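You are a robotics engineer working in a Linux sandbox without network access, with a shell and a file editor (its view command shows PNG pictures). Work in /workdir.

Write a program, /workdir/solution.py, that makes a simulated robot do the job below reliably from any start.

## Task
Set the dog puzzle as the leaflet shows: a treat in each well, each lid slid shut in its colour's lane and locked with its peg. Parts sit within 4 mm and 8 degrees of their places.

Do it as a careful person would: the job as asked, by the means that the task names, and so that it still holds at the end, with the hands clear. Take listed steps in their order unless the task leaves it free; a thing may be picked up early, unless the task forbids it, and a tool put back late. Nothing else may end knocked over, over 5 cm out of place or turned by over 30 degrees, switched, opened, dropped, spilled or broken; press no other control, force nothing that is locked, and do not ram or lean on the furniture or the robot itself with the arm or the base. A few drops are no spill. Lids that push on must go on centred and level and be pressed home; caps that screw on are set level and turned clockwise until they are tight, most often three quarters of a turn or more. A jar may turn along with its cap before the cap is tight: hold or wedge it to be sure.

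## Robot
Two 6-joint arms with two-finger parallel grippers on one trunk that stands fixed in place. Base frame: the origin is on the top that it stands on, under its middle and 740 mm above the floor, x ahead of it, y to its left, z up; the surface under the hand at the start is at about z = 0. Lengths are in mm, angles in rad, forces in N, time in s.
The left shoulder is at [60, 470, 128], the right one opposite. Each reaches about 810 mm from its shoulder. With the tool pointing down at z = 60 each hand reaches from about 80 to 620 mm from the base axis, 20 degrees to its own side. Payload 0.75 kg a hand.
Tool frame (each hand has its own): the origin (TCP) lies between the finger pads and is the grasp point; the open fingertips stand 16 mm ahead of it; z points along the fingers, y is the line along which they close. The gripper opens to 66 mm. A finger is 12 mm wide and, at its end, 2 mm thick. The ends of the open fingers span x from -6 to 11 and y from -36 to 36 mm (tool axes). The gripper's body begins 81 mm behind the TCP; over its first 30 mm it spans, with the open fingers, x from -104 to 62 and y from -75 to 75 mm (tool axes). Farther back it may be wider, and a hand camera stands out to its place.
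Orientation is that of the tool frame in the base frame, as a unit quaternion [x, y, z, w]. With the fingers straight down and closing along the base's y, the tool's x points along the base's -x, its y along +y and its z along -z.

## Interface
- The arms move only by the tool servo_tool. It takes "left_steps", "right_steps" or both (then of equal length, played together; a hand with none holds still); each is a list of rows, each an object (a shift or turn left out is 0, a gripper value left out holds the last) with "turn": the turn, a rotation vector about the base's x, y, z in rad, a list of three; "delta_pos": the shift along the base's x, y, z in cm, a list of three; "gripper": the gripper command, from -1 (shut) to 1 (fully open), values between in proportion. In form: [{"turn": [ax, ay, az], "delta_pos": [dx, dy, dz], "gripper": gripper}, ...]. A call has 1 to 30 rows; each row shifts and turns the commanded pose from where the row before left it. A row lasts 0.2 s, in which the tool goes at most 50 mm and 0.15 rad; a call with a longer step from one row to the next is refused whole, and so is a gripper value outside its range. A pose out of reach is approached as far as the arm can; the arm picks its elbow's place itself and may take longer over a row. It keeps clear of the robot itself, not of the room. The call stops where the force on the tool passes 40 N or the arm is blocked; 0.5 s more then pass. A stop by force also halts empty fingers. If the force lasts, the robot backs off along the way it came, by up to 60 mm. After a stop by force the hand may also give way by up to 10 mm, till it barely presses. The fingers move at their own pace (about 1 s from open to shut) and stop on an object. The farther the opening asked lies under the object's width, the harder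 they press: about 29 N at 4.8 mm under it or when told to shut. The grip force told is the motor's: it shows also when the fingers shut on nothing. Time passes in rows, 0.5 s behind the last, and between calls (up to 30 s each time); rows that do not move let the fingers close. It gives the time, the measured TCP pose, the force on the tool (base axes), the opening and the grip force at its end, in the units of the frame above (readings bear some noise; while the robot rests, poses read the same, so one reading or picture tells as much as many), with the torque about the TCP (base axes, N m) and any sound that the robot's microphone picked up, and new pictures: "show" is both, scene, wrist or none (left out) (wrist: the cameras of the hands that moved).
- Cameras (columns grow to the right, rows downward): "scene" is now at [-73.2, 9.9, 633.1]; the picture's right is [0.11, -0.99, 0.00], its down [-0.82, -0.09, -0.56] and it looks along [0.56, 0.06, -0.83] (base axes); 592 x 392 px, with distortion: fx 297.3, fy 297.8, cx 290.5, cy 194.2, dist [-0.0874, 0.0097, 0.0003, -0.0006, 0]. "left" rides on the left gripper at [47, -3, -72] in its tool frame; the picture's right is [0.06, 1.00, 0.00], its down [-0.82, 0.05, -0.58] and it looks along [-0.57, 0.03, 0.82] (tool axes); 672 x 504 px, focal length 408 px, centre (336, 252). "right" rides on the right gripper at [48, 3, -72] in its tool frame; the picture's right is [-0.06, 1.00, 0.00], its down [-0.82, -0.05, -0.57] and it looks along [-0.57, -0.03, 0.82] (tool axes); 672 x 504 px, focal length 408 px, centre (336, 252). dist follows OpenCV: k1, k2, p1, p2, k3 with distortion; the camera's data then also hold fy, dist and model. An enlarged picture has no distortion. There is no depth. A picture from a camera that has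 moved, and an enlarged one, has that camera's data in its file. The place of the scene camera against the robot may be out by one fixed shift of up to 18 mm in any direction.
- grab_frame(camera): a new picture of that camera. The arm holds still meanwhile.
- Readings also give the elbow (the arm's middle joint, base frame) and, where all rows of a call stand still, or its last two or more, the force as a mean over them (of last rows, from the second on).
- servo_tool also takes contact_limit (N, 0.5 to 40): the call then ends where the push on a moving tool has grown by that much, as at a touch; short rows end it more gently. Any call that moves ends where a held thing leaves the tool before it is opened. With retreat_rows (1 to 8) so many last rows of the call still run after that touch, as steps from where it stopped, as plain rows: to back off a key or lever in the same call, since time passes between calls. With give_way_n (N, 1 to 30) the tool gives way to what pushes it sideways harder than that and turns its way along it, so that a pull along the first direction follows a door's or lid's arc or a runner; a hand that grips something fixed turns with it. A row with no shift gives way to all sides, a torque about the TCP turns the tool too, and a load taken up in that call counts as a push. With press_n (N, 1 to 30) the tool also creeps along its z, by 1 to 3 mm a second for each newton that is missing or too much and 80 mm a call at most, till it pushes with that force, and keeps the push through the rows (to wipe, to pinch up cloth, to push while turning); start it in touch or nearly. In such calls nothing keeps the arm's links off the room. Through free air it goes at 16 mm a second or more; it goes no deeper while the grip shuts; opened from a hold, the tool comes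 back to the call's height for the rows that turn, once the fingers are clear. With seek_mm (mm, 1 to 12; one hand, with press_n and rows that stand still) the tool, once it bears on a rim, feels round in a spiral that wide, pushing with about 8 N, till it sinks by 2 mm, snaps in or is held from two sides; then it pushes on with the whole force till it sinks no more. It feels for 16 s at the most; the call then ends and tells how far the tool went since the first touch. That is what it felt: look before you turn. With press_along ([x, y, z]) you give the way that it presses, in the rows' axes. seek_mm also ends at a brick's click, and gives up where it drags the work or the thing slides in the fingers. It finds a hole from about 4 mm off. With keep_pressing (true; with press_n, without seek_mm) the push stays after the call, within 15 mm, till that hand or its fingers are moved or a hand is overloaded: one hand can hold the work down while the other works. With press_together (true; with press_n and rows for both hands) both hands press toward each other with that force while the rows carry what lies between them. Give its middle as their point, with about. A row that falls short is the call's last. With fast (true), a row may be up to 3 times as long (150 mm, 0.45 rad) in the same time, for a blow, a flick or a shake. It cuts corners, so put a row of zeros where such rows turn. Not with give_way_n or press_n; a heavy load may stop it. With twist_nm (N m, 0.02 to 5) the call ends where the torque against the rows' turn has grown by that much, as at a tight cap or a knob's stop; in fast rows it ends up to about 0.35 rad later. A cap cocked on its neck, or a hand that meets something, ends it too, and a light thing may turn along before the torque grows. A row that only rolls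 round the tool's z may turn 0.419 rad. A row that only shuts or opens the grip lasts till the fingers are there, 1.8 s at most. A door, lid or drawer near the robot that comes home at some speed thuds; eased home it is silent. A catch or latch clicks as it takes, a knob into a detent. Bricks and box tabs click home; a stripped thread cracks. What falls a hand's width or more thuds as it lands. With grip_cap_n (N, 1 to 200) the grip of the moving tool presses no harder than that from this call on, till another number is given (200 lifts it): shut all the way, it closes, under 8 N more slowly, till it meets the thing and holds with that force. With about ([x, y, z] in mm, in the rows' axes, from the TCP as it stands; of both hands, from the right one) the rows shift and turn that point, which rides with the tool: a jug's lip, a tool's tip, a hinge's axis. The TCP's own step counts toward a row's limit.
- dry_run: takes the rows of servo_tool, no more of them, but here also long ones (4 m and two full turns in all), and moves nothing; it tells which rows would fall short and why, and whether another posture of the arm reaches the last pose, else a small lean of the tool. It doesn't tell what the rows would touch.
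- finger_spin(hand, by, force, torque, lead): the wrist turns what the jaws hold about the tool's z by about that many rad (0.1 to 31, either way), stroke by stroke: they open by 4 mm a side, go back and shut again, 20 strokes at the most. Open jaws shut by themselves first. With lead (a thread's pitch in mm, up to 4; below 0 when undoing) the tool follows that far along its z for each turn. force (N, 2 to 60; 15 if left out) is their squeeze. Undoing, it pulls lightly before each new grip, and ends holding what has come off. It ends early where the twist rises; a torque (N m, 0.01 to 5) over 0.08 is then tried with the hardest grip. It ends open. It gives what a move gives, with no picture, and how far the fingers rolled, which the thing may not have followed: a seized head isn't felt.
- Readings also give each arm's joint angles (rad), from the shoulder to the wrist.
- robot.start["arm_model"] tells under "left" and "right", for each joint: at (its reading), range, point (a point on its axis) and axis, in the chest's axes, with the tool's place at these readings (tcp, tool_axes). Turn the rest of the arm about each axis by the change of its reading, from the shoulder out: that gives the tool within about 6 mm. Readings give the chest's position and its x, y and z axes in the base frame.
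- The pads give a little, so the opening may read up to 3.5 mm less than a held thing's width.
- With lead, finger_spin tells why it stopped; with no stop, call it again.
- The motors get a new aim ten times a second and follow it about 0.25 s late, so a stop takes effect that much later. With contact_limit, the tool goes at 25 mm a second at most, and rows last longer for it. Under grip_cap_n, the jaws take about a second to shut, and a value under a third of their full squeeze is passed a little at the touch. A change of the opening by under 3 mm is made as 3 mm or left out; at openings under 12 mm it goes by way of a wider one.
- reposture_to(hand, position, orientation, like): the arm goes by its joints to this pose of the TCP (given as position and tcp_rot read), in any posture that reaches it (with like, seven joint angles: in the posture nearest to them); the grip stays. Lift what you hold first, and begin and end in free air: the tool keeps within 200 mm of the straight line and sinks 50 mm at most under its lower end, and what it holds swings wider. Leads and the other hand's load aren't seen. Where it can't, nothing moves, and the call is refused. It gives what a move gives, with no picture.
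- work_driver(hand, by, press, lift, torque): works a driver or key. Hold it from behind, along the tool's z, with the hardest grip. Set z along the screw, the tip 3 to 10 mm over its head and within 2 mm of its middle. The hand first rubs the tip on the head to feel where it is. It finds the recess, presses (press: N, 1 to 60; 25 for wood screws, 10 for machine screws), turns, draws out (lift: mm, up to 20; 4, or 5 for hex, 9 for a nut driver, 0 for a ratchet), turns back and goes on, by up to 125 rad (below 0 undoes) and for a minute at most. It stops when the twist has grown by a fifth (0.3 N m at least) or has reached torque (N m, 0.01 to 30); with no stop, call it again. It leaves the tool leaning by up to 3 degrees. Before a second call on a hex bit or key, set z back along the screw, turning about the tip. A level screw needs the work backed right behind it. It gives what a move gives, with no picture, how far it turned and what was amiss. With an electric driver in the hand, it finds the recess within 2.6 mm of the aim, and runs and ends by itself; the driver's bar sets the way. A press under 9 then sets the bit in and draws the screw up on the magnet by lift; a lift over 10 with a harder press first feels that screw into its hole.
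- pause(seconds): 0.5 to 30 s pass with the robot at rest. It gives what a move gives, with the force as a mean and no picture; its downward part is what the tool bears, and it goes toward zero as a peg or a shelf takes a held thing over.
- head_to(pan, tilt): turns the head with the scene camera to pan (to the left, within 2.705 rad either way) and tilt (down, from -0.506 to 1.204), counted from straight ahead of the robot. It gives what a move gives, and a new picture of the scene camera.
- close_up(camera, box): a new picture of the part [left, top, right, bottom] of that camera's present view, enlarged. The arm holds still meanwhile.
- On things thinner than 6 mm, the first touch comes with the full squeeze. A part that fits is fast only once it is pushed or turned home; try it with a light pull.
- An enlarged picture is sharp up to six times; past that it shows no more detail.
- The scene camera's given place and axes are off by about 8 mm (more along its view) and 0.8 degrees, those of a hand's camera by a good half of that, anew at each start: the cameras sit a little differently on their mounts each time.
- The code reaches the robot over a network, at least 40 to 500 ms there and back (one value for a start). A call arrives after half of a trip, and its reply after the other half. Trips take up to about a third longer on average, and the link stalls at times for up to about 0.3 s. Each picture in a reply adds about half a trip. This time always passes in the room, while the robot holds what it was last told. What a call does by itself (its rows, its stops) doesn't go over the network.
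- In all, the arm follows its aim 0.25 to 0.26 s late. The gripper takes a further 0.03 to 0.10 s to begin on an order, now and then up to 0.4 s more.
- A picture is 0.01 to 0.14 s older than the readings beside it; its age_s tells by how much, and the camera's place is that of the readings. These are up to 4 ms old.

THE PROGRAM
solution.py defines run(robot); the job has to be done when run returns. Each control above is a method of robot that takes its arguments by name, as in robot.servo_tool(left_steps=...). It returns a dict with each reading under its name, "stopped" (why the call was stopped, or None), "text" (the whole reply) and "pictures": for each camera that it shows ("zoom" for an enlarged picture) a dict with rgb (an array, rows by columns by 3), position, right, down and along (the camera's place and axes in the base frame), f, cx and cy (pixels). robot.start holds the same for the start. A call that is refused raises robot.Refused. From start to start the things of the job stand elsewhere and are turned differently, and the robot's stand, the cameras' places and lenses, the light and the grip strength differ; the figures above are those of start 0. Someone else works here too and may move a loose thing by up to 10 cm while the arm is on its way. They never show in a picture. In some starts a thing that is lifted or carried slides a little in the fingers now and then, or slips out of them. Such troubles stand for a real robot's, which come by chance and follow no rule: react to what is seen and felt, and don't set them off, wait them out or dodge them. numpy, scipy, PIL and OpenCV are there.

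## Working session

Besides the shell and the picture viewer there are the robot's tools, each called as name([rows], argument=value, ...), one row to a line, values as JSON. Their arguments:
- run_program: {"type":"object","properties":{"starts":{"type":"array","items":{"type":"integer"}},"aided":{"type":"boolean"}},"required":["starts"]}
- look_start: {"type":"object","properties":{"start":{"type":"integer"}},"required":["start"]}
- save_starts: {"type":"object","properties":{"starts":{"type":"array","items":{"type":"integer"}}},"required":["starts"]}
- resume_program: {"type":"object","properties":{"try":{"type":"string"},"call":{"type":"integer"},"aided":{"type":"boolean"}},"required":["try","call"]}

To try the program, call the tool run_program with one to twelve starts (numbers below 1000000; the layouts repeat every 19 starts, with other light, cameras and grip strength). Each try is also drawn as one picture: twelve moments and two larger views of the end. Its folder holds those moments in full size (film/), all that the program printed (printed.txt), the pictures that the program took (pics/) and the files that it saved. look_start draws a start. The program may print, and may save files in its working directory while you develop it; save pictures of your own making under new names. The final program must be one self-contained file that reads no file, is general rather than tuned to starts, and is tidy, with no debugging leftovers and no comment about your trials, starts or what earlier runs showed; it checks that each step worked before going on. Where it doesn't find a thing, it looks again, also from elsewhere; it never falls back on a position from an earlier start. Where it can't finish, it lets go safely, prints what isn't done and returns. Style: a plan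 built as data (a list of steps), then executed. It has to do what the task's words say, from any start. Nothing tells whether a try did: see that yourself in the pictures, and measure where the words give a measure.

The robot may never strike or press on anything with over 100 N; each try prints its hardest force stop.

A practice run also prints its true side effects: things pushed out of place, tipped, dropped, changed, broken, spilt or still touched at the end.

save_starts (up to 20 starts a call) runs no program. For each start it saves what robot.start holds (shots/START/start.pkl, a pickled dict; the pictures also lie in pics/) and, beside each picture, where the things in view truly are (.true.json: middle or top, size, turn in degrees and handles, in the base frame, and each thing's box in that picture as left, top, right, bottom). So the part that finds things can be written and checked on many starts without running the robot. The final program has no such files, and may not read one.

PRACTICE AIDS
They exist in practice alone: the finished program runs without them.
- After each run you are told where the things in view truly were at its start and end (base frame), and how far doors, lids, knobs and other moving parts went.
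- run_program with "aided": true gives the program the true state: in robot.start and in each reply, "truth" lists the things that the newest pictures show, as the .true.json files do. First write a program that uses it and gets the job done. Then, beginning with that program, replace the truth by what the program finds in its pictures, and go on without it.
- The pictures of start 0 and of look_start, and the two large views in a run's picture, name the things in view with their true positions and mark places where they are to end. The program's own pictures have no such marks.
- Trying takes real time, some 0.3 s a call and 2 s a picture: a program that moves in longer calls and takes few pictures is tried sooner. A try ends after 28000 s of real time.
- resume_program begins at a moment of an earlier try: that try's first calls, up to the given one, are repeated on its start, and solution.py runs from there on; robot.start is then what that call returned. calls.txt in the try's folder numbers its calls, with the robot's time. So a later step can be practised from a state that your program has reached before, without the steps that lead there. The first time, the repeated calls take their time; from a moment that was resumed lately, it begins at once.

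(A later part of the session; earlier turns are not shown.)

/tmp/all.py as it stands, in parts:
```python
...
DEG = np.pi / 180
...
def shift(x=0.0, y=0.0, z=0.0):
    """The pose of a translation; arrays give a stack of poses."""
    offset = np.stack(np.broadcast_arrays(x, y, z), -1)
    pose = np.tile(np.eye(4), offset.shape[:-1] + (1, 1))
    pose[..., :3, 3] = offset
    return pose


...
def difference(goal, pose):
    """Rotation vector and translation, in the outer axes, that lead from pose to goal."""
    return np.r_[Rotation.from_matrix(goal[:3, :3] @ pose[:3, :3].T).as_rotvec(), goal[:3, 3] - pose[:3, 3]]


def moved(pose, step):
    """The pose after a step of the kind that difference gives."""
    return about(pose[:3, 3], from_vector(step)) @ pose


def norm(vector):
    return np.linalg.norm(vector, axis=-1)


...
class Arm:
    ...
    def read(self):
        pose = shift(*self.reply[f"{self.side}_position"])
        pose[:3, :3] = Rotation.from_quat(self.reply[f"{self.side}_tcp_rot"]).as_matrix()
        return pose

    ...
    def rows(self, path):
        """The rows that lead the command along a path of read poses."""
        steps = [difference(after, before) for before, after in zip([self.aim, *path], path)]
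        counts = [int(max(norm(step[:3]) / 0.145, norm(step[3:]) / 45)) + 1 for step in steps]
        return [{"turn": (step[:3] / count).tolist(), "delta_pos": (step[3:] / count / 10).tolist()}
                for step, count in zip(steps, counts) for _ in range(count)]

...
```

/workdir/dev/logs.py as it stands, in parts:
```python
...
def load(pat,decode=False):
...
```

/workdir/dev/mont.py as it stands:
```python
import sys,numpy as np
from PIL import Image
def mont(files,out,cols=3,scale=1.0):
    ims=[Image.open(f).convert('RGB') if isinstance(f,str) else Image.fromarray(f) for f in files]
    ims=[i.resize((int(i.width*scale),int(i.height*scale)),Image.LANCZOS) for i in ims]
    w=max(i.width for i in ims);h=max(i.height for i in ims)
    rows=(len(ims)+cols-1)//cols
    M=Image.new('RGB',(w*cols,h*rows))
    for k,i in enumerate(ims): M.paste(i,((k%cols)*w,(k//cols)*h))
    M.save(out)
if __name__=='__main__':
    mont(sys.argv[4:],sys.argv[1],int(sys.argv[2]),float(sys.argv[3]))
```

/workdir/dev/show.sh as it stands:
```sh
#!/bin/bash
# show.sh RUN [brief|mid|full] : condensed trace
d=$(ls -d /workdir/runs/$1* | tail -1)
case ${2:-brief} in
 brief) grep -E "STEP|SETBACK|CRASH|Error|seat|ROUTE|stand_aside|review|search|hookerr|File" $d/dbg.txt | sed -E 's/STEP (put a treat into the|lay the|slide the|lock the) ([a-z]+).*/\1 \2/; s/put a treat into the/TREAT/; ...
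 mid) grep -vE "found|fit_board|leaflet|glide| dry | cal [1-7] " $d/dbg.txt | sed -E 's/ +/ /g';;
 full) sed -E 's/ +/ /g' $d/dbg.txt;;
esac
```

```bash
cd /workdir; dev/show.sh 013_start5 brief | cut -c1-150 | head -120; cat runs/013_start5/printed.txt | head -50; grep -A16 "== 5 " dev/ov.txt
```

```text
 30 91 TREAT red
 43 117 stand_aside
 57 146 TREAT red
 88 195 part 71/87 seat (-115.4 47.6 10.0) h-0.9 t0.1 true(-115.0 48.0 10.0)
 88 195 TREAT blue
 102 219 stand_aside
 115 243 TREAT blue
 144 281 SETBACK insert the dog treat is not where it was
 151 299 TREAT blue
 159 326 part 31/49 0/0 38/74 seat (-34.1 45.3 10.0) h-0.1 t0.0 true(-33.0 46.0 10.0)
 159 326 search dog treat (291.4 22.0 10.2) h-90.3 t0.1 err(1.4 -1.0 0.2)-6.3
 161 328 part 79/98 seat (-33.3 46.4 10.0) h-0.2 t0.1 true(-33.0 46.0 10.0)
 161 328 TREAT yellow
 193 381 part 99/132 seat (38.5 48.1 10.0) h0.3 t0.0 true(39.0 48.0 10.0)
 193 381 TREAT green
 223 429 part 98/129 seat (113.9 48.5 9.9) h0.2 t0.1 true(115.0 48.0 10.0)
 223 429 LAY red
 248 460 SETBACK set_part the fingers did not close on the red lid
 253 470 LAY red
 273 494 SETBACK set_part the fingers do not get down round the red lid
 278 504 LAY red
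 300 529 SETBACK set_part the fingers do not get down round the red lid
 307 544 LAY red
 327 574 SETBACK set_part the fingers do not get down round the red lid
 328 575 ROUTE tight left 1 (-41.0 -41.0 184.8)
 333 584 LAY red
 355 619 SETBACK set_part the fingers do not get down round the red lid
 356 620 ROUTE tight left 1 (-92.1 -92.1 184.8)
 362 633 review
 362 633 LAY red
 389 675 SETBACK set_part the fingers do not get down round the red lid
 390 676 ROUTE tight left 1 (-132.0 -132.0 184.8)
 396 684 LAY red
 402 694 SETBACK set_part the red lid is not where it was
 408 706 LAY red
 414 715 SETBACK set_part the red lid is not where it was
 420 728 LAY red
 426 737 SETBACK set_part the red lid is not where it was
 438 763 LAY red
 440 764 SETBACK watch_board the board is not where it was
 440 764 search red lid None
 451 787 review
 451 787 LAY red
 453 793 SETBACK watch_board the board is not where it was
 453 793 search red lid None
 464 815 LAY red
 466 821 SETBACK watch_board the board is not where it was
 466 821 search red lid None
 477 843 LAY red
 479 848 SETBACK watch_board the board is not where it was
 479 848 search red lid None
 490 871 LAY red
 492 876 SETBACK watch_board the board is not where it was
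 492 876 search red lid None
 503 899 LAY blue
 516 903 ROUTE tight right 2 (184.8 -5.8 21.9)
 518 904 ROUTE tight right 2 (184.8 -1.8 6.2)
 520 906 ROUTE tight right 2 (184.8 7.6 12.1)
 522 907 ROUTE tight right 2 (184.8 0.5 42.4)
 524 908 ROUTE tight right 2 (184.8 -24.9 27.9)
 526 910 ROUTE tight right 2 (184.8 -13.5 28.9)
 546 928 ROUTE tight right 2 (184.8 -9.0 16.6)
 548 929 ROUTE tight right 2 (184.8 4.8 9.5)
 550 930 ROUTE tight right 2 (184.8 -5.6 36.5)
 552 932 ROUTE tight right 2 (184.8 -5.6 1.6)
 554 933 ROUTE tight right 2 (184.8 -20.6 23.0)
 556 934 ROUTE tight right 2 (184.8 -31.0 21.0)
 558 935 ROUTE tight right 2 (184.8 -17.1 31.7)
 578 964 stand_aside
 579 969 ROUTE tight right 2 (9.9 -55.5 36.6)
 597 1018 LAY blue
 643 1048 SETBACK plan_pick no hand can take the blue lid where it lies
 667 1082 LAY blue
 685 1105 SETBACK set_part the blue lid is not where it was
 710 1150 LAY blue
 726 1172 SETBACK set_part the blue lid is not where it was
 751 1218 LAY blue
 755 1221 SETBACK watch_board the board is not where it was
 755 1221 search blue lid None
 772 1252 review
 772 1252 LAY blue
 794 1278 SETBACK set_part the blue lid is not where it was
 811 1313 LAY blue
 814 1317 SETBACK watch_board the board is not where it was
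 814 1317 search blue lid None
 830 1346 LAY blue
 836 1363 SETBACK watch_board the board is not where it was
 836 1363 search blue lid None
 852 1391 LAY blue
 858 1408 SETBACK watch_board the board is not where it was
 858 1408 search blue lid None
 874 1436 LAY blue
 880 1453 SETBACK watch_board the board is not where it was
 880 1453 search blue lid None
 896 1481 review
 896 1481 LAY blue
 902 1499 SETBACK watch_board the board is not where it was
 902 1499 search blue lid None
 918 1526 LAY blue
 924 1544 SETBACK watch_board the board is not where it was
 924 1544 search blue lid None
 940 1572 LAY blue
 946 1589 SETBACK watch_board the board is not where it was
 946 1589 search blue lid None
 962 1618 LAY blue
 968 1635 SETBACK watch_board the board is not where it was
 968 1635 search blue lid None
 984 1663 LAY yellow
1028 1733 part 102/108 seat (37.2 -19.7 29.6) h0.5 t0.9 true(37.0 -20.0 30.0)
1028 1733 SLIDE yellow
1032 1748 SETBACK slide_lid the yellow lid is not where it was
1048 1778 LAY yellow
1052 1789 SETBACK watch_board the board is not where it was
1052 1789 part seat (36.5 -21.6 34.2) h-179.7 t0.0 true(37.0 -20.0 30.0)
1069 1823 LAY yellow
1073 1834 SETBACK watch_board the board is not where it was
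1073 1834 part seat (36.1 -20.6 34.2) h-179.7 t0.0 true(37.0 -20.0 30.0)
1090 1868 LAY yellow
1094 1879 SETBACK watch_board the board is not where it was
1094 1879 part seat (36.0 -21.7 34.2) h-179.7 t0.0 true(37.0 -20.0 30.0)
While trying to put a treat into the blue lane's well: the dog treat is not where it was.
While trying to lay the red lid into its lane: the fingers did not close on the red lid.
While trying to lay the red lid into its lane: the fingers do not get down round the red lid.
While trying to lay the red lid into its lane: the fingers do not get down round the red lid.
While trying to lay the red lid into its lane: the fingers do not get down round the red lid.
While trying to lay the red lid into its lane: the fingers do not get down round the red lid.
While trying to lay the red lid into its lane: the fingers do not get down round the red lid.
While trying to lay the red lid into its lane: the red lid is not where it was.
While trying to lay the red lid into its lane: the red lid is not where it was.
While trying to lay the red lid into its lane: the red lid is not where it was.
While trying to lay the red lid into its lane: the board is not where it was.
While trying to lay the red lid into its lane: the board is not where it was.
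While trying to lay the red lid into its lane: the board is not where it was.
While trying to lay the red lid into its lane: the board is not where it was.
While trying to lay the red lid into its lane: the board is not where it was.
While trying to lay the blue lid into its lane: no hand can take the blue lid where it lies.
While trying to lay the blue lid into its lane: the blue lid is not where it was.
While trying to lay the blue lid into its lane: the blue lid is not where it was.
While trying to lay the blue lid into its lane: the board is not where it was.
While trying to lay the blue lid into its lane: the blue lid is not where it was.
While trying to lay the blue lid into its lane: the board is not where it was.
While trying to lay the blue lid into its lane: the board is not where it was.
While trying to lay the blue lid into its lane: the board is not where it was.
While trying to lay the blue lid into its lane: the board is not where it was.
While trying to lay the blue lid into its lane: the board is not where it was.
While trying to lay the blue lid into its lane: the board is not where it was.
While trying to lay the blue lid into its lane: the board is not where it was.
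While trying to lay the blue lid into its lane: the board is not where it was.
While trying to slide the yellow lid shut: the yellow lid is not where it was.
While trying to lay the yellow lid into its lane: the board is not where it was.
While trying to lay the yellow lid into its lane: the board is not where it was.
While trying to lay the yellow lid into its lane: the board is not where it was.
While trying to lay the yellow lid into its lane: the board is not where it was.
While trying to lay the yellow lid into its lane: the board is not where it was.
While trying to lay the yellow lid into its lane: the board is not where it was.
While trying to lay the yellow lid into its lane: the board is not where it was.
While trying to lay the yellow lid into its lane: the board is not where it was.
While trying to lay the yellow lid into its lane: the board is not where it was.
While trying to lay the yellow lid into its lane: the board is not where it was.
While trying to lay the yellow lid into its lane: the board is not where it was.
While trying to lay the yellow lid into its lane: the board is not where it was.
CRASH Traceback (most recent call last):
  File "solution.py", line 1536, in attempt
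    action(*arguments)
    ~~~~~~^^^^^^^^^^^^
  File "solution.py", line 1888, in w
    r = f(*a, **k); return r
  File "solution.py", line 1671, in set_part
    if self.floor(transform(part.pose, part.shape.middle)) > 0 and self.check(part):
                                                                   ~~~~~~~~~~^^^^^^
== 5 [0.0, 0.1, 128.0] [0.126, 1.162] [-90.6   8.8 618.2] 344.9 (392, 592, 3) 407.5 [293.5, 198.9, 287.8] [336.1, -101.6, 220.2]
    blue sliding lid [-65.0, 173.0, 16.0] [50.0, 60.0, 31.0] 6.0 0 [0.0, 31.0]
    dog puzzle board [244.0, -10.0, 21.0] [312.0, 184.0, 42.0] -90.0 0 [0.0, 42.0]
    dog treat [329.0, -245.0, 12.0] [26.0, 26.0, 16.0] -116.0 0 [4.0, 20.0]
    dog treat [303.0, -299.0, 12.0] [26.0, 26.0, 16.0] -116.0 0 [4.0, 20.0]
    dog treat [383.0, -272.0, 12.0] [26.0, 26.0, 16.0] -116.0 0 [4.0, 20.0]
    dog treat [357.0, -326.0, 12.0] [26.0, 26.0, 16.0] -116.0 0 [4.0, 20.0]
    green sliding lid [55.0, 94.0, 16.0] [50.0, 60.0, 31.0] 66.0 0 [0.0, 31.0]
    leaflet [554.0, -101.0, 133.0] [420.0, 193.0, 265.0] -91.0 0 [0.0, 265.0]
    oval peg [414.0, 149.0, 26.0] [31.0, 17.0, 52.0] 157.0 0 [0.0, 52.0]
    red sliding lid [152.0, 361.0, 16.0] [50.0, 60.0, 31.0] -171.0 0 [0.0, 31.0]
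    round peg [383.0, -108.0, 26.0] [24.0, 24.0, 52.0] 158.0 0 [0.0, 52.0]
    six-sided peg [97.0, -43.0, 26.0] [23.0, 27.0, 52.0] -79.0 0 [0.0, 52.0]
    square peg [157.0, 191.0, 26.0] [22.0, 22.0, 52.0] -110.0 0 [0.0, 52.0]
    treat dish [343.0, -285.0, 4.0] [140.0, 140.0, 8.0] -116.0 0 [0.0, 8.0]
    yellow sliding lid [262.0, 261.0, 16.0] [50.0, 60.0, 31.0] -33.0 0 [0.0, 31.0]
== 6 [-0.0, -0.1, 128.0] [0.199, 1.114] [-86.8  14.8 621.7] 317.6 (392, 592, 3) 407.5 [333.6, 114.7, 220.4] [330.4, -122.1, 258.9]
```

```bash
cd /workdir; dev/show.sh 013_start5 full | awk '$1>=223 && $1<=330' | grep -v found | cut -c1-260 | head -70
```

```text
 223 429 board 436/472 262/370 243/366 (245.3 -12.2 0.5) h-90.3 t0.1 err(1.3 -2.2 0.5)-0.3
 223 429 part 98/129 seat (113.9 48.5 9.9) h0.2 t0.1 true(115.0 48.0 10.0)
 223 429 STEP lay the red lid into its lane
 225 435 dry left hand would fall short: row 6, 7, 8 (row 6: the arm would meet the robot's body; short by 8.0 mm and 0.0 rad; no clear posture reaches the last pose from here)
 226 435 dry left hand would fall short: row 8 (row 8: the arm would meet the robot's body; short by 12.0 mm and 0.0 rad; no clear posture reaches the last pose from here; it does with the tool turned by [0.14, 0.
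 227 435 dry left hand would fall short: row 8 (row 8: the arm would meet the robot's body; short by 23.0 mm and 0.0 rad; no clear posture reaches the last pose from here; it does with the tool turned by [0.14, 0.
 228 435 dry every row is in reach
 228 435 plan left lean -0 span 177
 230 440 part 159/160 159/160 (154.2 359.4 1.0) h9.1 t0.1 err(2.2 -1.6 1.0)0.1
 231 440 dry left hand would fall short: row 5, 6 (row 5: the arm would meet the robot's body; short by 24.0 mm and 0.0 rad; no clear posture reaches the last pose from here)
 232 440 dry left hand would fall short: row 4, 5, 6 (row 4: the arm would meet the robot's body; short by 9.0 mm and 0.0 rad; no clear posture reaches the last pose from here)
 233 440 dry every row is in reach
 233 440 plan left lean -0 span 180
 237 447 glide (2.9 -4.8 -54.3) (1.2 0.0 -27.2 1.3) (1.2 -0.6 -10.8 4.0) (0.2 -0.2 -3.2 3.1) z46 F(-1 -0 3)
 238 447 part 118/148 136/147 (154.0 359.8 0.9) h9.5 t0.1 err(2.0 -1.2 0.9)0.5
 239 449 glide (0.0 0.3 -7.4) (0.3 0.0 1.0 3.8) z42 F(-1 -1 4)
 246 457 glide (0.3 0.0 -23.0) (-0.4 0.4 -13.8 3.8) (-0.5 0.0 -5.5 2.7) (-0.9 0.6 -4.3 3.0) (-0.8 0.3 -4.2 3.8) (-0.7 0.3 -3.9 3.4) (-0.6 0.2 -3.8 2.4) z18 F(-2 0 -5)
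 247 459 grip 0.0 -> 0.0 16.7
 248 460 grip 35.6 -> 36.0 0.1
 248 460 SETBACK set_part the fingers did not close on the red lid
 248 460 recover
 252 468 fit_board 231 748
 252 468 fit_board 730 748
 252 468 scene board (245.8 -11.7 0.0) h-90.3 t0.0 err(1.8 -1.7 0.0)-0.3
 253 470 leaflet (552 -105)
 253 470 STEP lay the red lid into its lane
 254 470 dry left hand would fall short: row 8 (row 8: the arm would meet the robot's body; short by 19.0 mm and 0.0 rad; no clear posture reaches the last pose from here; it does with the tool turned by [0.227, 0
 255 470 dry left hand would fall short: row 8 (row 8: the arm would meet the robot's body; short by 4.0 mm and 0.0 rad; no clear posture reaches the last pose from here; it does with the tool turned by [-0.07, 0.
 256 470 dry left hand would fall short: row 7, 8 (row 7: the arm would meet the robot's body; short by 7.0 mm and 0.0 rad; no clear posture reaches the last pose from here; it does with the tool turned by [0.524,
 257 470 dry every row is in reach
 257 470 plan left lean 10 span 207
 259 478 part 154/160 152/160 (153.4 359.1 1.3) h9.0 t0.0 err(2.4 -1.9 1.3)0.0
 260 478 dry left hand would fall short: row 4 (row 4: the arm would meet the robot's body; short by 22.0 mm and 0.0 rad; no clear posture reaches the last pose from here)
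 261 478 dry left hand would fall short: row 3, 4 (row 3: the arm would meet the robot's body; short by 10.0 mm and 0.0 rad; no clear posture reaches the last pose from here)
 262 478 dry every row is in reach
 262 478 plan left lean -0 span 179
 267 487 glide (-0.8 -0.1 -73.6) (1.0 -1.3 -45.4 4.0) (-0.4 0.7 -21.9 2.8) (0.6 -0.6 -7.9 3.2) (-0.4 0.0 0.6 4.0) z46 F(1 0 4)
 268 487 part 145/148 144/148 (153.8 359.4 0.6) h9.0 t0.1 err(2.8 -1.6 0.6)0.0
 268 487 glide (-0.1 0.4 -4.1) z42 F(1 0 4)
 273 494 glide (-0.1 0.4 -28.2) (-0.5 0.6 -18.3 3.8) (-0.1 0.0 -14.0 4.0) (0.0 -0.2 -13.8 3.4) (0.1 -0.4 -13.7 3.6) z18 F(-1 -0 -5)
 273 494 SETBACK set_part the fingers do not get down round the red lid
 273 494 recover
 277 502 fit_board 233 748
 277 502 fit_board 731 748
 277 502 scene board (245.8 -11.7 0.0) h-90.3 t0.0 err(1.8 -1.7 0.0)-0.3
 278 504 leaflet (552 -105)
 278 504 STEP lay the red lid into its lane
 279 504 dry left hand would fall short: row 8 (row 8: the arm would meet the robot's body; short by 9.0 mm and 0.0 rad; no clear posture reaches the last pose from here; it does with the tool turned by [0.175, 0.
 280 504 dry left hand would fall short: row 6 (row 6: the arm would meet the robot's body; short by 4.0 mm and 0.0 rad; no clear posture reaches the last pose from here; it does with the tool turned by [0.0, 0.26
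 281 504 dry every row is in reach
 281 504 plan left lean 10 span 201
 283 513 part 156/160 156/160 (152.7 359.3 1.1) h8.9 t0.0 err(1.7 -1.7 1.1)-0.1
 284 513 dry left hand would fall short: row 10, 11 (row 10: the arm would meet the robot's body; short by 4.0 mm and 0.0 rad; no clear posture reaches the last pose from here)
 285 513 dry left hand would fall short: row 6 (row 6: the arm would meet the robot's body; short by 23.0 mm and 0.0 rad; no clear posture reaches the last pose from here)
 286 513 dry left hand would fall short: row 6 (row 6: the arm would meet the robot's body; short by 24.0 mm and 0.0 rad; no clear posture reaches the last pose from here)
 287 513 dry left hand would fall short: row 10 (row 10: the arm would meet the robot's body; short by 25.0 mm and 0.0 rad; no clear posture reaches the last pose from here)
 288 513 dry left hand would fall short: row 5 (row 5: the arm would meet the robot's body; short by 12.0 mm and 0.0 rad; no clear posture reaches the last pose from here; it does with the tool turned by [0.035, 0
 289 513 dry every row is in reach
 289 513 plan left lean 10 span 200
 295 523 glide (-1.5 -0.7 -96.9) (1.6 -2.2 -69.5 3.7) (0.6 0.3 -45.1 3.4) (-0.8 0.2 -19.9 4.3) (-0.1 -0.3 -6.5 4.2) (0.1 0.1 0.1 4.1) z46 F(1 -0 4)
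 296 523 part 137/137 137/137 (153.4 359.6 1.0) h9.1 t0.1 err(2.4 -1.4 1.0)0.1
 296 523 glide (0.8 0.3 -3.9) z42 F(1 -0 4)
 300 529 glide (0.8 0.3 -27.9) (0.7 0.6 -23.4 4.0) (0.9 0.4 -23.2 2.8) (1.0 0.4 -23.1 1.8) z18 F(-1 1 -5)
 300 529 SETBACK set_part the fingers do not get down round the red lid
 300 529 recover
 305 540 fit_board 230 748
 305 540 fit_board 729 748
 305 540 scene board (245.7 -11.7 0.0) h-90.3 t0.0 err(1.7 -1.7 0.0)-0.3
 307 544 leaflet (552 -105)
 307 544 STEP lay the red lid into its lane
```

```bash
cd /workdir; cat dev/logs.py dev/replay.py dev/t_plan.py; ls runs/013_start5 runs/013_start5/film | head -40
```

```text
import pickle,cv2,glob,os,numpy as np
def rundir(pat): return sorted(glob.glob(f'/workdir/runs/{pat}*'))[-1]
def load(pat,decode=False):
    d=rundir(pat); L=pickle.load(open(d+'/log.pkl','rb'))
    files=sorted(glob.glob(d+'/pics/*.png'),key=lambda f:int(os.path.basename(f).split('_')[0]))
    for n,k,o in L:
        if o:
            for c,p in o['pictures'].items():
                f=next((f for f in files if f.endswith('_'+c+'.png')),None)
                if f: files.remove(f)
                p['file']=f
                if decode: p['rgb']=picture(p)['rgb']
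    return L
def picture(p): return dict(p,rgb=cv2.imread(p['file'])[...,::-1].copy())
def pic(L,n):
    while not L[n][2]['pictures']: n-=1
    return picture(list(L[n][2]['pictures'].values())[0])
def reading(L,n):
    while 'left_position' not in L[n][2]: n-=1
    return L[n][2]
# replays a logged run through the current code, as far as the pictures go (for vision tests)
from lib import *
import re
def setup(run):
    L=load(run)
    class R: start=dict(L[0][2],pictures={c:picture(p) for c,p in L[0][2]['pictures'].items()})
    w=World(R)
    for arm,n in zip(w.arms,(3,4)):
        p=pic(L,n); arm.grey=grey_of(p); f=fit_fingers(View(p,arm.grey),arm.eye,66); arm.eye=inverse(f.pose)
    return L,w
def view_at(L,w,n):
    arm=w.arms[L[n][1]['camera']=='right']; arm.reply=reading(L,n); v=View(pic(L,n),arm.grey); v.hide(finger_pieces(arm.opening),inverse(arm.eye),4)
    return arm,v
from lib import *
import pickle,json,time
def setup(i):
    st=pickle.load(open(f'../shots/{i}/start.pkl','rb'));tr=json.load(open(glob.glob(f'../shots/{i}/pics/*scene.true.json')[0]))
    tr={'truth':list(tr.values())[-1] if isinstance(tr,dict) else tr}
    class R:
        start=st
        class Refused(Exception): pass
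        def dry_run(**k): return {'text':''}
    j=Job(R,make_plan());j.board=truth_pose(find(tr,'board'));t=find(tr,'leaflet');j.leaflet=truth_pose(t) if t else None
    for n,sh in NAMES.items():
        for p,t in zip([p for p in j.parts if p.shape is sh],[t for t in tr['truth'] if n in t['name']]): p.pose=truth_pose(t)
    j.dish=np.array(find(tr,'dish')['centre'][:2]);return j
def sim_step(j,p,st):
    s=''
    for k in range(4):
        arm,hold=j.plan_pick(p,st); span=arm.kinematics.span(p.pose@hold); lean=lean_of(p.pose@hold)
        p.arm,p.hold,p.pose=arm,hold,None; arm.reply=dict(arm.reply,**{arm.side+'_gripper_width':grip_width(p.shape,hold)-1})
        goals=j.release_pose(st)@turn(2,np.arange(st.shape.symmetry)*2*np.pi/st.shape.symmetry)
        costs=j.costs_as_held(p,goals)+j.care_cost(arm,goals@hold)
        s+=f"{arm.side[0]}{lean/DEG:.0f}"
        if costs.min()<DIRECT_COST or costs.min()<j.best_stage(p,st)[0]:
            p.arm=None; return s+'/%.1f'%costs.min()
        c,p.pose=j.best_stage(p,st); p.arm=None
        if p.pose is None: return s+'NOROOM'
        s+='>'
    return s+'LOOP'
if __name__=='__main__':
  for i in (map(int,sys.argv[1:]) if sys.argv[1:] else range(19)):
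    j=setup(i);s=f'{i}:';t0=time.time()
    for st in j.plan:
        if st.action=='slide_lid':
            [p for p in j.parts if p.shape is st.shape][0].seat=st.place;continue
        ps=[p for p in j.parts if p.shape is st.shape and p.seat is None and p.pose is not None]
        if not ps: s+=' ?';continue
        p=j.choose_part(st)
        try: s+=' '+sim_step(j,p,st)
        except Setback as e: s+=' FAIL'
        p.seat=st.place;p.pose=None;p.arm=None
    print(s,'%.0fs'%(time.time()-t0),flush=True)
runs/013_start5:
calls.txt
cases.pkl
dbg.txt
film
film.png
log.pkl
ov.pkl
pics
printed.txt
solution.py

runs/013_start5/film:
00_0s.png
01_1523s.png
02_1769s.png
03_1909s.png
04_1999s.png
05_2047s.png
06_2127s.png
07_2171s.png
08_2208s.png
09_2247s.png
10_2264s.png
11_2301s.png
```

```bash
cd /workdir/dev; python - <<'E'
from logs import *
L=load('013_start5')
for n in list(range(233,249))+[270,271,272,273]:
    name,k,o=L[n]
    print(n,name,o['text'][:330].replace('\n',' | ') if name=='dry_run' else [l for l in o['text'].split('\n') if not l.startswith(('left_','right_','t:','chest','head'))][:3], o.get('left_position'), o.get('left_joint angles'))
print(L[225][2]['text'])
print(L[226][2]['text'])
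E
```

```text
233 dry_run every row is in reach None None
234 servo_tool ["left joints allow a turn about the tool's z of: [2.618, -3.316]"] [150.9, 364.8, 110.4] [0.846, -0.693, 0.0, 2.557, 0.007, 1.29, -0.298]
235 servo_tool ["left joints allow a turn about the tool's z of: [0.698, -1.047]"] [152.3, 360.4, 83.4] [0.866, -0.639, 0.0, 2.625, 0.003, 1.155, -0.305]
236 servo_tool ["left joints allow a turn about the tool's z of: [0.349, -0.698]"] [152.2, 361.1, 67.1] [0.873, -0.604, 0.0, 2.669, -0.003, 1.08, -0.281]
237 servo_tool ["left joints allow a turn about the tool's z of: [0.349, -0.698]"] [153.0, 360.8, 59.6] [0.873, -0.588, 0.0, 2.688, -0.005, 1.035, -0.281]
238 grab_frame ['taken'] None None
239 servo_tool ["left joints allow a turn about the tool's z of: [0.175, -0.524]"] [152.7, 361.1, 51.3] [0.873, -0.564, 0.0, 2.707, -0.007, 0.993, -0.281]
240 servo_tool ["left joints allow a turn about the tool's z of: [0.0, -0.349]"] [153.3, 360.9, 42.2] [0.871, -0.541, 0.0, 2.73, -0.009, 0.939, -0.271]
241 servo_tool ["left joints allow a turn about the tool's z of: [0.0, -0.175]"] [153.3, 361.4, 33.9] [0.871, -0.511, 0.0, 2.747, -0.009, 0.895, -0.264]
242 servo_tool ["left joints allow a turn about the tool's z of: [0.0, -0.175]"] [153.7, 360.8, 32.7] [0.871, -0.504, 0.0, 2.749, -0.009, 0.888, -0.264]
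243 servo_tool ["left joints allow a turn about the tool's z of: [0.0, -0.175]"] [153.6, 361.0, 32.6] [0.871, -0.504, 0.0, 2.749, -0.009, 0.888, -0.264]
244 servo_tool ["left joints allow a turn about the tool's z of: [0.0, -0.175]"] [153.5, 361.1, 32.4] [0.871, -0.504, 0.0, 2.749, -0.009, 0.888, -0.264]
245 servo_tool ["left joints allow a turn about the tool's z of: [0.0, -0.175]"] [153.4, 361.2, 32.3] [0.871, -0.504, 0.0, 2.749, -0.009, 0.888, -0.265]
246 servo_tool ["left joints allow a turn about the tool's z of: [0.175, -0.524]"] [149.5, 365.6, 44.8] [0.871, -0.559, 0.0, 2.73, -0.009, 0.977, -0.265]
247 servo_tool ["left joints allow a turn about the tool's z of: [0.524, -0.873]"] [150.9, 365.3, 46.2] [0.864, -0.56, 0.0, 2.724, -0.007, 0.983, -0.276]
248 servo_tool ["left joints allow a turn about the tool's z of: [0.175, -0.524]"] [151.1, 365.4, 46.2] [0.864, -0.559, 0.0, 2.723, -0.009, 0.984, -0.272]
270 servo_tool ["left joints allow a turn about the tool's z of: [0.524, 0.0]"] [153.7, 361.6, 42.1] [0.871, -0.527, 0.0, 2.723, -0.01, 0.949, 0.239]
271 servo_tool ["left joints allow a turn about the tool's z of: [0.524, 0.0]"] [153.6, 361.8, 41.9] [0.869, -0.527, 0.0, 2.723, -0.01, 0.949, 0.239]
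272 servo_tool ["left joints allow a turn about the tool's z of: [0.524, 0.0]"] [153.5, 362.0, 41.8] [0.869, -0.527, 0.0, 2.724, -0.01, 0.949, 0.239]
273 servo_tool ["left joints allow a turn about the tool's z of: [0.698, -0.175]"] [150.0, 365.6, 53.9] [0.871, -0.572, 0.0, 2.702, -0.01, 1.033, 0.239]
left hand would fall short: row 6, 7, 8 (row 6: the arm would meet the robot's body; short by 8.0 mm and 0.0 rad; no clear posture reaches the last pose from here)
left hand would fall short: row 8 (row 8: the arm would meet the robot's body; short by 12.0 mm and 0.0 rad; no clear posture reaches the last pose from here; it does with the tool turned by [0.14, 0.227, 0.0] rad about the base axes)
```

```bash
cd /workdir/dev; python - <<'E'
import re
rows=open('ov.txt').read().split('== ')[1:]
import numpy as np
out=[]
for r in rows:
    i=int(r.split()[0])
    for l in r.split('\n')[1:]:
        m=re.match(r'\s+(.*?) \[(.*?), (.*?), ',l)
        if m and ('lid' in m[1] or 'peg' in m[1] or 'treat' in m[1]) and 'dish' not in m[1]:
            x,y=float(m[2]),float(m[3])
            ds=[np.hypot(x-60,y-470),np.hypot(x-60,y+470)]
            if min(ds)<200 or np.hypot(x,y)<150 or x<40 or min(ds)>560: out.append((i,m[1],x,y,round(min(ds)),round(max(ds)),round(np.hypot(x,y))))
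for o in out: print(o)
E
```

```text
(0, 'round peg', 95.0, -77.0, 395, 548, 122)
(1, 'oval peg', 217.0, 528.0, 167, 1010, 571)
(1, 'red sliding lid', 207.0, 349.0, 190, 832, 406)
(2, 'blue sliding lid', 568.0, 229.0, 562, 864, 612)
(4, 'six-sided peg', 47.0, -108.0, 362, 578, 118)
(4, 'square peg', 242.0, 414.0, 190, 903, 480)
(5, 'blue sliding lid', -65.0, 173.0, 322, 655, 185)
(5, 'green sliding lid', 55.0, 94.0, 376, 564, 109)
(5, 'red sliding lid', 152.0, 361.0, 143, 836, 392)
(5, 'six-sided peg', 97.0, -43.0, 429, 514, 106)
(6, 'green sliding lid', 233.0, 374.0, 198, 862, 441)
(6, 'round peg', 433.0, 47.0, 564, 638, 436)
(6, 'six-sided peg', 119.0, -294.0, 186, 766, 317)
(7, 'blue sliding lid', 173.0, 313.0, 193, 791, 358)
(7, 'round peg', 517.0, -146.0, 560, 767, 537)
(7, 'yellow sliding lid', 220.0, 445.0, 162, 929, 496)
(8, 'six-sided peg', 123.0, -44.0, 431, 518, 131)
(9, 'blue sliding lid', 579.0, 169.0, 600, 823, 603)
(9, 'yellow sliding lid', 467.0, 46.0, 588, 657, 469)
(10, 'blue sliding lid', -12.0, 257.0, 225, 731, 257)
(10, 'oval peg', 442.0, 26.0, 586, 626, 443)
(11, 'green sliding lid', 501.0, -28.0, 624, 665, 502)
(11, 'red sliding lid', 116.0, -17.0, 456, 490, 117)
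(11, 'yellow sliding lid', 147.0, 296.0, 195, 771, 330)
(12, 'blue sliding lid', 130.0, 301.0, 183, 774, 328)
(13, 'green sliding lid', 149.0, 315.0, 179, 790, 348)
(13, 'square peg', 80.0, 26.0, 444, 496, 84)
(14, 'blue sliding lid', 116.0, 32.0, 442, 505, 120)
(14, 'yellow sliding lid', 503.0, 82.0, 589, 708, 510)
(15, 'round peg', 204.0, -359.0, 182, 841, 413)
(16, 'blue sliding lid', 160.0, 342.0, 162, 818, 378)
(17, 'yellow sliding lid', 161.0, 322.0, 179, 798, 360)
(18, 'six-sided peg', 144.0, -319.0, 173, 793, 350)
```

```bash
cd /workdir/dev; python - <<'E'
from lib import *
import collections,re
for run in ('013_start5','013_start1'):
    L=load(run)
    C=collections.Counter()
    for n,(name,k,o) in enumerate(L):
        if name=='servo_tool':
            for l in o['text'].split('\n'):
                if not l.startswith(('left_','right_','t:','chest','head')) and 'allow a turn' not in l: C[re.sub(r'[-0-9.]+','#',l)[:150]]+=1
    print(run,C, L[244][2].keys())
    def rd(o,s):
        p=shift(*o[s+'_position']);p[:3,:3]=Rotation.from_quat(o[s+'_tcp_rot']).as_matrix();return p
    aim={s:rd(L[0][2],s) for s in('left','right')};D={s:[] for s in aim}
    for n,(name,k,o) in enumerate(L):
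        if name=='servo_tool':
            for s in aim:
                for r in k.get(s+'_steps',[]): aim[s]=moved(aim[s],np.r_[r['turn'],np.array(r['delta_pos'])*10])
                if s+'_steps' in k:
                    if o['stopped']: aim[s]=rd(o,s)
                    d=difference(aim[s],rd(o,s)); D[s].append(np.r_[n,len(k[s+'_steps']),norm(d[:3])/DEG,d[3:]])
    for s in D:
        d=np.array(D[s]); t=d[d[:,1]>=8]
        print(s,'travel ends'); print(np.round(np.percentile(t[:,2:],[0,10,50,90,100],axis=0),1))
        if run=='013_start5': print([(int(x[0]),int(norm(x[3:]))) for x in t][::3])
E
```

```text
013_start5 Counter({"left hand out of reach, approached as far as the arm can: row # (row #: the arm would meet the robot's body; short by # mm and # rad)": 10, 'left hand out of reach, approached as far as the arm can: row # (row #: joint # at its end (# is at the shoulder); short by # mm and # rad)': 7, "right hand out of reach, approached as far as the arm can: row # (row #: the arm would meet the robot's body; short by # mm and # rad)": 5, 'right hand out of reach, approached as far as the arm can: row # (row #: the arm is stretched; short by # mm and # rad)': 3, 'right hand out of reach, approached as far as the arm can: row # (row #: joint # at its end (# is at the shoulder); short by # mm and # rad)': 3, 'heard: thud': 1}) dict_keys(['stopped', 'text', 't', 'left_position', 'left_tcp_rot', 'left_contact_force', 'left_moment', 'left_gripper_width', 'left_gripper_force', 'left_joint angles', 'left_elbow', 'right_position', 'right_tcp_rot', 'right_contact_force', 'right_moment', 'right_gripper_width', 'right_gripper_force', 'right_joint angles', 'right_elbow', "left joints allow a turn about the tool's z of", 'chest position', 'chest axes', 'head pan, tilt',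 'truth', 'pictures'])
left travel ends
[[   0.5 -189.  -256.9 -176.8]
 [   1.8   -3.1 -216.7  -30.6]
 [  36.6   69.7 -212.4  -20.4]
 [  40.7   73.2   32.1    5.4]
 [ 164.1  118.2  153.9  101.6]]
[(1, 2), (11, 4), (17, 1), (76, 8), (154, 1), (229, 6), (275, 40), (309, 72), (357, 178), (371, 158), (401, 172), (413, 172), (425, 172), (439, 246), (454, 241), (478, 245), (493, 242), (545, 224), (684, 225), (724, 224), (728, 223), (795, 225), (834, 221), (876, 226), (900, 221), (942, 225), (966, 221), (1001, 229), (1029, 222), (1051, 226), (1071, 226), (1075, 226), (1095, 224), (1114, 227), (1134, 226), (1138, 226), (1158, 225), (1177, 226), (1197, 227), (1201, 227), (1221, 225), (1240, 226), (1260, 225), (1264, 225), (1284, 222)]
right travel ends
[[   0.6   -2.3 -895.3 -192. ]
 [   1.4   -0.7 -594.4 -189.5]
 [  19.1   87.1    3.5   -9.8]
 [  93.2  304.   175.4    1.9]
 [ 169.5  397.5  195.5   47.5]]
[(2, 5), (22, 4), (27, 1), (44, 7), (101, 7), (131, 6), (157, 6), (176, 4), (209, 7), (563, 6), (580, 319), (585, 653), (590, 834), (593, 980), (754, 319), (813, 292), (838, 270), (879, 274), (904, 270), (945, 273), (970, 269)]
013_start1 Counter() dict_keys(['stopped', 'text', 't', 'left_position', 'left_tcp_rot', 'left_contact_force', 'left_moment', 'left_gripper_width', 'left_gripper_force', 'left_joint angles', 'left_elbow', 'right_position', 'right_tcp_rot', 'right_contact_force', 'right_moment', 'right_gripper_width', 'right_gripper_force', 'right_joint angles', 'right_elbow', "left joints allow a turn about the tool's z of", 'chest position', 'chest axes', 'head pan, tilt', 'truth', 'pictures'])
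left travel ends
[[ 0.6 -5.2 -6.5 -3.1]
 [ 0.8 -3.5 -5.8 -0.4]
 [ 1.3 -0.1 -1.8  2.8]
 [ 2.2  3.2  1.6 10. ]
 [ 2.4  4.8  2.9 17.9]]
right travel ends
[[ 0.3 -3.  -4.4 -2.7]
 [ 0.4 -2.5 -3.2 -0.6]
 [ 1.5 -0.4  2.   3.8]
 [ 2.5  2.6  4.1 13.7]
 [ 3.6  3.3  5.6 15.2]]
```

```bash
cd /workdir/dev; python - <<'E'
from lib import *
L=load('013_start5')
for s in('left','right'): print(L[0][2]['arm_model'][s]['range'])
for n in range(503,600):
    name,k,o=L[n]
    if name=='dry_run': print(n,o['text'][:200])
    elif name=='servo_tool':
        s='left' if 'left_steps' in k else 'right'
        print(n,s,len(k[s+'_steps']),o[s+'_position'],o[s+'_joint angles'],[l[:130] for l in o['text'].split('\n') if 'reach' in l or 'heard' in l])
    if n>590: break
E
```

```text
[[-3.05433, 3.05433], [-1.81514, 1.22173], [0.0, 0.0], [0.03491, 3.10669], [-3.05433, 3.05433], [-1.8326, 2.19911], [-3.05433, 3.05433]]
[[-3.05433, 3.05433], [-1.81514, 1.22173], [0.0, 0.0], [0.03491, 3.10669], [-3.05433, 3.05433], [-1.8326, 2.19911], [-3.05433, 3.05433]]
504 left hand would fall short: row 6, 7, 8, 9, 10, 11, 12 (row 6: joint 5 at its end (1 is at the shoulder); short by 13.0 mm and 0.0 rad; no clear posture reaches the last pose from here)
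505 left hand would fall short: row 7, 8, 9, 10, 11, 12 (row 7: the arm would meet the robot's body; short by 25.0 mm and 0.122 rad; no clear posture reaches the last pose from here)
506 left hand would fall short: row 7, 8, 9, 10, 11, 12 (row 7: the arm would meet the robot's body; short by 4.0 mm and 0.017 rad; no clear posture reaches the last pose from here)
507 left hand would fall short: row 7, 8, 9, 10, 11, 12 (row 7: the arm would meet the robot's body; short by 63.0 mm and 0.052 rad; no clear posture reaches the last pose from here)
508 left hand would fall short: row 7, 8, 9, 10, 11, 12 (row 7: the arm would meet the robot's body; short by 23.0 mm and 0.105 rad; no clear posture reaches the last pose from here)
509 left hand would fall short: row 8, 9, 10, 11, 12 (row 8: the arm would meet the robot's body; short by 49.0 mm and 0.314 rad; no clear posture reaches the last pose from here)
510 left hand would fall short: row 7, 8, 9, 10, 11, 12 (row 7: the arm would meet the robot's body; short by 53.0 mm and 0.07 rad; no clear posture reaches the last pose from here)
511 left hand would fall short: row 6, 7, 8, 9, 10, 11, 12 (row 6: the arm can't take that pose from this posture; short by 29.0 mm and 0.017 rad; no clear posture reaches the last pose from here)
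512 left hand would fall short: row 7, 8, 9, 10, 11, 12 (row 7: the arm would meet the robot's body; short by 28.0 mm and 0.14 rad; no clear posture reaches the last pose from here)
513 left hand would fall short: row 7, 8, 9, 10, 11, 12 (row 7: joint 5 at its end (1 is at the shoulder); short by 84.0 mm and 0.0 rad; no clear posture reaches the last pose from here)
514 left hand would fall short: row 7, 8, 9, 10, 11, 12 (row 7: the arm would meet the robot's body; short by 19.0 mm and 0.105 rad; no clear posture reaches the last pose from here)
515 left hand would fall short: row 7, 8, 9, 10, 11, 12 (row 7: the arm would meet the robot's body; short by 73.0 mm and 0.035 rad; no clear posture reaches the last pose from here)
516 left 2 [330.8, 696.0, 286.1] [-1.019, 0.021, 0.0, 1.478, 0.611, 1.785, -0.613] []
517 right hand would fall short: row 11, 12, 13 (row 11: the arm would meet the robot's body; short by 54.0 mm and 0.07 rad; no clear posture reaches the last pose from here; it does with the tool turned 
518 left 2 [330.8, 696.1, 286.1] [-1.019, 0.021, 0.0, 1.477, 0.611, 1.785, -0.613] []
519 right hand would fall short: row 11, 12, 13 (row 11: the arm would meet the robot's body; short by 25.0 mm and 0.035 rad; no clear posture reaches the last pose from here; it does with the tool turned
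520 left 2 [330.8, 696.1, 286.1] [-1.019, 0.021, 0.0, 1.477, 0.611, 1.785, -0.613] []
521 right hand would fall short: row 12, 13 (row 12: the arm would meet the robot's body; short by 21.0 mm and 0.0 rad; no clear posture reaches the last pose from here; it does with the tool turned by [0
522 left 2 [330.8, 696.2, 286.1] [-1.019, 0.021, 0.0, 1.477, 0.611, 1.785, -0.613] []
523 right hand would fall short: row 10, 11, 12, 13 (row 10: the arm would meet the robot's body; short by 23.0 mm and 0.035 rad; no clear posture reaches the last pose from here; it does with the tool tu
524 left 2 [330.8, 696.2, 286.1] [-1.019, 0.021, 0.0, 1.477, 0.611, 1.785, -0.613] []
525 right hand would fall short: row 10, 11, 12, 13 (row 10: the arm would meet the robot's body; short by 26.0 mm and 0.035 rad; no clear posture reaches the last pose from here; it does with the tool tu
526 left 2 [330.5, 696.2, 286.0] [-1.019, 0.021, 0.0, 1.477, 0.611, 1.785, -0.613] []
527 right hand would fall short: row 10, 11, 12, 13 (row 10: the arm would meet the robot's body; short by 71.0 mm and 0.262 rad; no clear posture reaches the last pose from here; it does with the tool tu
528 left 2 [330.5, 696.2, 286.0] [-1.019, 0.021, 0.0, 1.477, 0.611, 1.785, -0.613] []
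529 every row is in reach
530 left 30 [122.1, 433.7, 256.4] [-0.522, -0.759, 0.0, 2.225, 0.393, 2.189, -1.311] ['left hand out of reach, approached as far as the arm can: row 27 (row 27: joint 5 at its end (1 is at the shoulder); short by 18.0']
531 left 22 [120.6, 433.3, 255.8] [-0.518, -0.766, 0.0, 2.229, 0.389, 2.189, -1.318] ['left hand out of reach, approached as far as the arm can: row 1 (row 1: joint 5 at its end (1 is at the shoulder); short by 14.0 m']
533 left hand would fall short: row 2, 3, 4, 5, 6, 7, 8 (row 2: joint 5 at its end (1 is at the shoulder); short by 1.0 mm and 0.349 rad; no clear posture reaches the last pose from here)
534 left hand would fall short: row 1, 2, 3 (row 1: joint 5 at its end (1 is at the shoulder); short by 1.0 mm and 0.192 rad; another posture of the arm reaches the last pose)
535 left hand would fall short: row 1, 2, 3, 4, 5 (row 1: joint 5 at its end (1 is at the shoulder); short by 2.0 mm and 0.052 rad; another posture of the arm reaches the last pose)
536 left hand would fall short: row 1, 2, 3, 4, 5, 6 (row 1: joint 5 at its end (1 is at the shoulder); short by 0.0 mm and 0.105 rad; no clear posture reaches the last pose from here)
537 left hand would fall short: row 1, 2, 3, 5 (row 1: joint 5 at its end (1 is at the shoulder); short by 1.0 mm and 0.105 rad; no clear posture reaches the last pose from here; it does with the tool tur
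538 left hand would fall short: row 1, 2, 3, 4, 5 (row 1: joint 5 at its end (1 is at the shoulder); short by 2.0 mm and 0.052 rad; another posture of the arm reaches the last pose)
539 left hand would fall short: row 2, 3, 4, 5, 6 (row 2: joint 5 at its end (1 is at the shoulder); short by 2.0 mm and 0.384 rad; no clear posture reaches the last pose from here; it does with the tool 
540 left hand would fall short: row 1, 2, 3, 4, 5, 6, 7 (row 1: joint 5 at its end (1 is at the shoulder); short by 2.0 mm and 0.052 rad; no clear posture reaches the last pose from here; it does with the
541 left hand would fall short: row 1, 2, 3, 4 (row 1: joint 5 at its end (1 is at the shoulder); short by 1.0 mm and 0.105 rad; another posture of the arm reaches the last pose)
542 left hand would fall short: row 1, 2, 3, 4 (row 1: joint 5 at its end (1 is at the shoulder); short by 1.0 mm and 0.122 rad; another posture of the arm reaches the last pose)
543 left hand would fall short: row 2, 3, 4, 5, 6, 7 (row 2: joint 5 at its end (1 is at the shoulder); short by 1.0 mm and 0.384 rad; no clear posture reaches the last pose from here; it does with the to
544 left hand would fall short: row 1, 2, 3, 4, 5, 6, 7, 8 (row 1: joint 5 at its end (1 is at the shoulder); short by 2.0 mm and 0.052 rad; no clear posture reaches the last pose from here)
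545 left 30 [120.5, 433.2, 255.7] [-0.518, -0.763, 0.0, 2.229, 0.391, 2.19, -1.319] ['left hand out of reach, approached as far as the arm can: row 1 (row 1: joint 5 at its end (1 is at the shoulder); short by 4.0 mm']
546 left 22 [257.7, 662.4, 279.1] [-1.117, -0.091, 0.0, 1.635, 0.531, 1.963, -0.974] []
547 right hand would fall short: row 11, 12, 13 (row 11: the arm would meet the robot's body; short by 50.0 mm and 0.07 rad; no clear posture reaches the last pose from here; it does with the tool turned 
548 left 2 [257.8, 662.6, 279.2] [-1.117, -0.091, 0.0, 1.635, 0.531, 1.963, -0.974] []
549 right hand would fall short: row 12, 13 (row 12: the arm would meet the robot's body; short by 10.0 mm and 0.0 rad; no clear posture reaches the last pose from here; it does with the tool turned by [0
550 left 2 [257.8, 662.7, 279.3] [-1.117, -0.091, 0.0, 1.634, 0.531, 1.963, -0.974] []
551 right hand would fall short: row 10, 11, 12, 13 (row 10: the arm would meet the robot's body; short by 20.0 mm and 0.035 rad; no clear posture reaches the last pose from here; it does with the tool tu
552 left 2 [257.8, 662.9, 279.5] [-1.117, -0.091, 0.0, 1.634, 0.531, 1.963, -0.974] []
553 right hand would fall short: row 11, 12, 13 (row 11: the arm would meet the robot's body; short by 21.0 mm and 0.035 rad; no clear posture reaches the last pose from here; it does with the tool turned
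554 left 2 [257.7, 663.1, 279.4] [-1.119, -0.091, 0.0, 1.634, 0.531, 1.965, -0.972] []
555 right hand would fall short: row 10, 11, 12, 13 (row 10: the arm would meet the robot's body; short by 79.0 mm and 0.297 rad; no clear posture reaches the last pose from here; it does with the tool tu
556 left 2 [257.7, 663.2, 279.4] [-1.119, -0.091, 0.0, 1.632, 0.531, 1.965, -0.972] []
557 right hand would fall short: row 10, 11, 12, 13 (row 10: the arm would meet the robot's body; short by 15.0 mm and 0.017 rad; no clear posture reaches the last pose from here; it does with the tool tu
558 left 2 [257.8, 663.3, 279.5] [-1.119, -0.091, 0.0, 1.632, 0.531, 1.965, -0.972] []
559 right hand would fall short: row 11, 12, 13, 14 (row 11: the arm would meet the robot's body; short by 75.0 mm and 0.105 rad; another posture of the arm reaches the last pose)
560 left 2 [257.8, 663.5, 279.6] [-1.119, -0.091, 0.0, 1.632, 0.531, 1.965, -0.972] []
561 every row is in reach
562 left 2 [257.8, 663.6, 279.7] [-1.119, -0.089, 0.0, 1.63, 0.531, 1.965, -0.972] []
563 right 30 [10.0, 150.0, 125.9] [1.492, 0.693, 0.0, 1.012, 0.604, 1.049, -0.951] []
564 right 5 [-56.7, 160.9, 107.6] [1.597, 0.768, 0.0, 0.955, 0.637, 1.004, -1.025] []
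565 right 6 [-57.7, 165.0, 83.9] [1.599, 0.789, 0.0, 1.005, 0.681, 0.92, -1.089] []
566 right 3 [-57.8, 165.7, 70.5] [1.6, 0.803, 0.0, 1.023, 0.691, 0.89, -1.114] []
567 right 2 [-58.9, 165.9, 63.0] [1.602, 0.813, 0.0, 1.028, 0.698, 0.878, -1.129] []
569 right 2 [-62.6, 168.6, 62.2] [1.602, 0.843, 0.0, 0.976, 0.698, 0.918, -1.162] []
570 right 1 [-59.5, 171.2, 61.8] [1.602, 0.845, 0.0, 0.974, 0.688, 0.904, -1.162] []
571 right 1 [-57.6, 171.7, 60.8] [1.602, 0.845, 0.0, 0.974, 0.674, 0.902, -1.145] []
572 right 8 [-56.7, 167.4, 50.7] [1.6, 0.845, 0.0, 1.004, 0.684, 0.888, -1.162] []
573 right 5 [-56.2, 169.7, 39.6] [1.599, 0.866, 0.0, 1.005, 0.7, 0.867, -1.183] []
574 right 3 [-58.2, 170.3, 35.2] [1.599, 0.869, 0.0, 1.023, 0.738, 0.843, -1.223] []
575 right 1 [-56.3, 170.2, 33.9] [1.599, 0.869, 0.0, 1.025, 0.723, 0.841, -1.208] []
576 right 1 [-55.7, 170.1, 32.7] [1.599, 0.869, 0.0, 1.025, 0.719, 0.841, -1.204] []
577 right 11 [-56.9, 172.9, 110.3] [1.597, 0.808, 0.0, 0.876, 0.628, 1.011, -1.056] []
579 left 2 [257.9, 664.7, 280.1] [-1.122, -0.087, 0.0, 1.627, 0.532, 1.965, -0.97] []
580 right 30 [-43.6, 120.1, 149.1] [1.597, 0.611, 0.0, 1.049, 0.511, 1.119, -1.047] ["right hand out of reach, approached as far as the arm can: row 7 (row 7: the arm would meet the robot's body; short by 5.0 mm and "]
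581 right 30 [-42.4, 119.0, 147.9] [1.597, 0.606, 0.0, 1.061, 0.508, 1.112, -1.047] ["right hand out of reach, approached as far as the arm can: row 1 (row 1: the arm would meet the robot's body; short by 3.0 mm and "]
582 right 3 [-42.3, 118.9, 148.0] [1.597, 0.604, 0.0, 1.063, 0.508, 1.112, -1.047] []
584 right 30 [-42.2, 118.8, 148.2] [1.597, 0.604, 0.0, 1.063, 0.508, 1.112, -1.047] ["right hand out of reach, approached as far as the arm can: row 1 (row 1: the arm would meet the robot's body; short by 5.0 mm and "]
585 right 30 [-42.1, 118.8, 148.3] [1.597, 0.604, 0.0, 1.063, 0.508, 1.112, -1.047] ["right hand out of reach, approached as far as the arm can: row 1 (row 1: the arm would meet the robot's body; short by 5.0 mm and "]
586 right 1 [-42.1, 118.8, 148.4] [1.597, 0.604, 0.0, 1.063, 0.508, 1.112, -1.047] ["right hand out of reach, approached as far as the arm can: row 1 (row 1: the arm would meet the robot's body; short by 5.0 mm and "]
587 right 1 [-42.2, 117.7, 166.3] [1.597, 0.602, 0.0, 1.002, 0.492, 1.176, -1.009] []
588 right 30 [-37.9, 116.9, 173.9] [1.597, 0.572, 0.0, 1.028, 0.468, 1.15, -0.974] []
589 right 30 [-38.3, 116.7, 174.7] [1.599, 0.571, 0.0, 1.03, 0.468, 1.148, -0.972] []
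590 right 30 [-38.5, 116.1, 175.5] [1.599, 0.569, 0.0, 1.031, 0.468, 1.148, -0.972] []
591 right 30 [-38.8, 115.9, 176.2] [1.599, 0.565, 0.0, 1.031, 0.468, 1.148, -0.972] []
```

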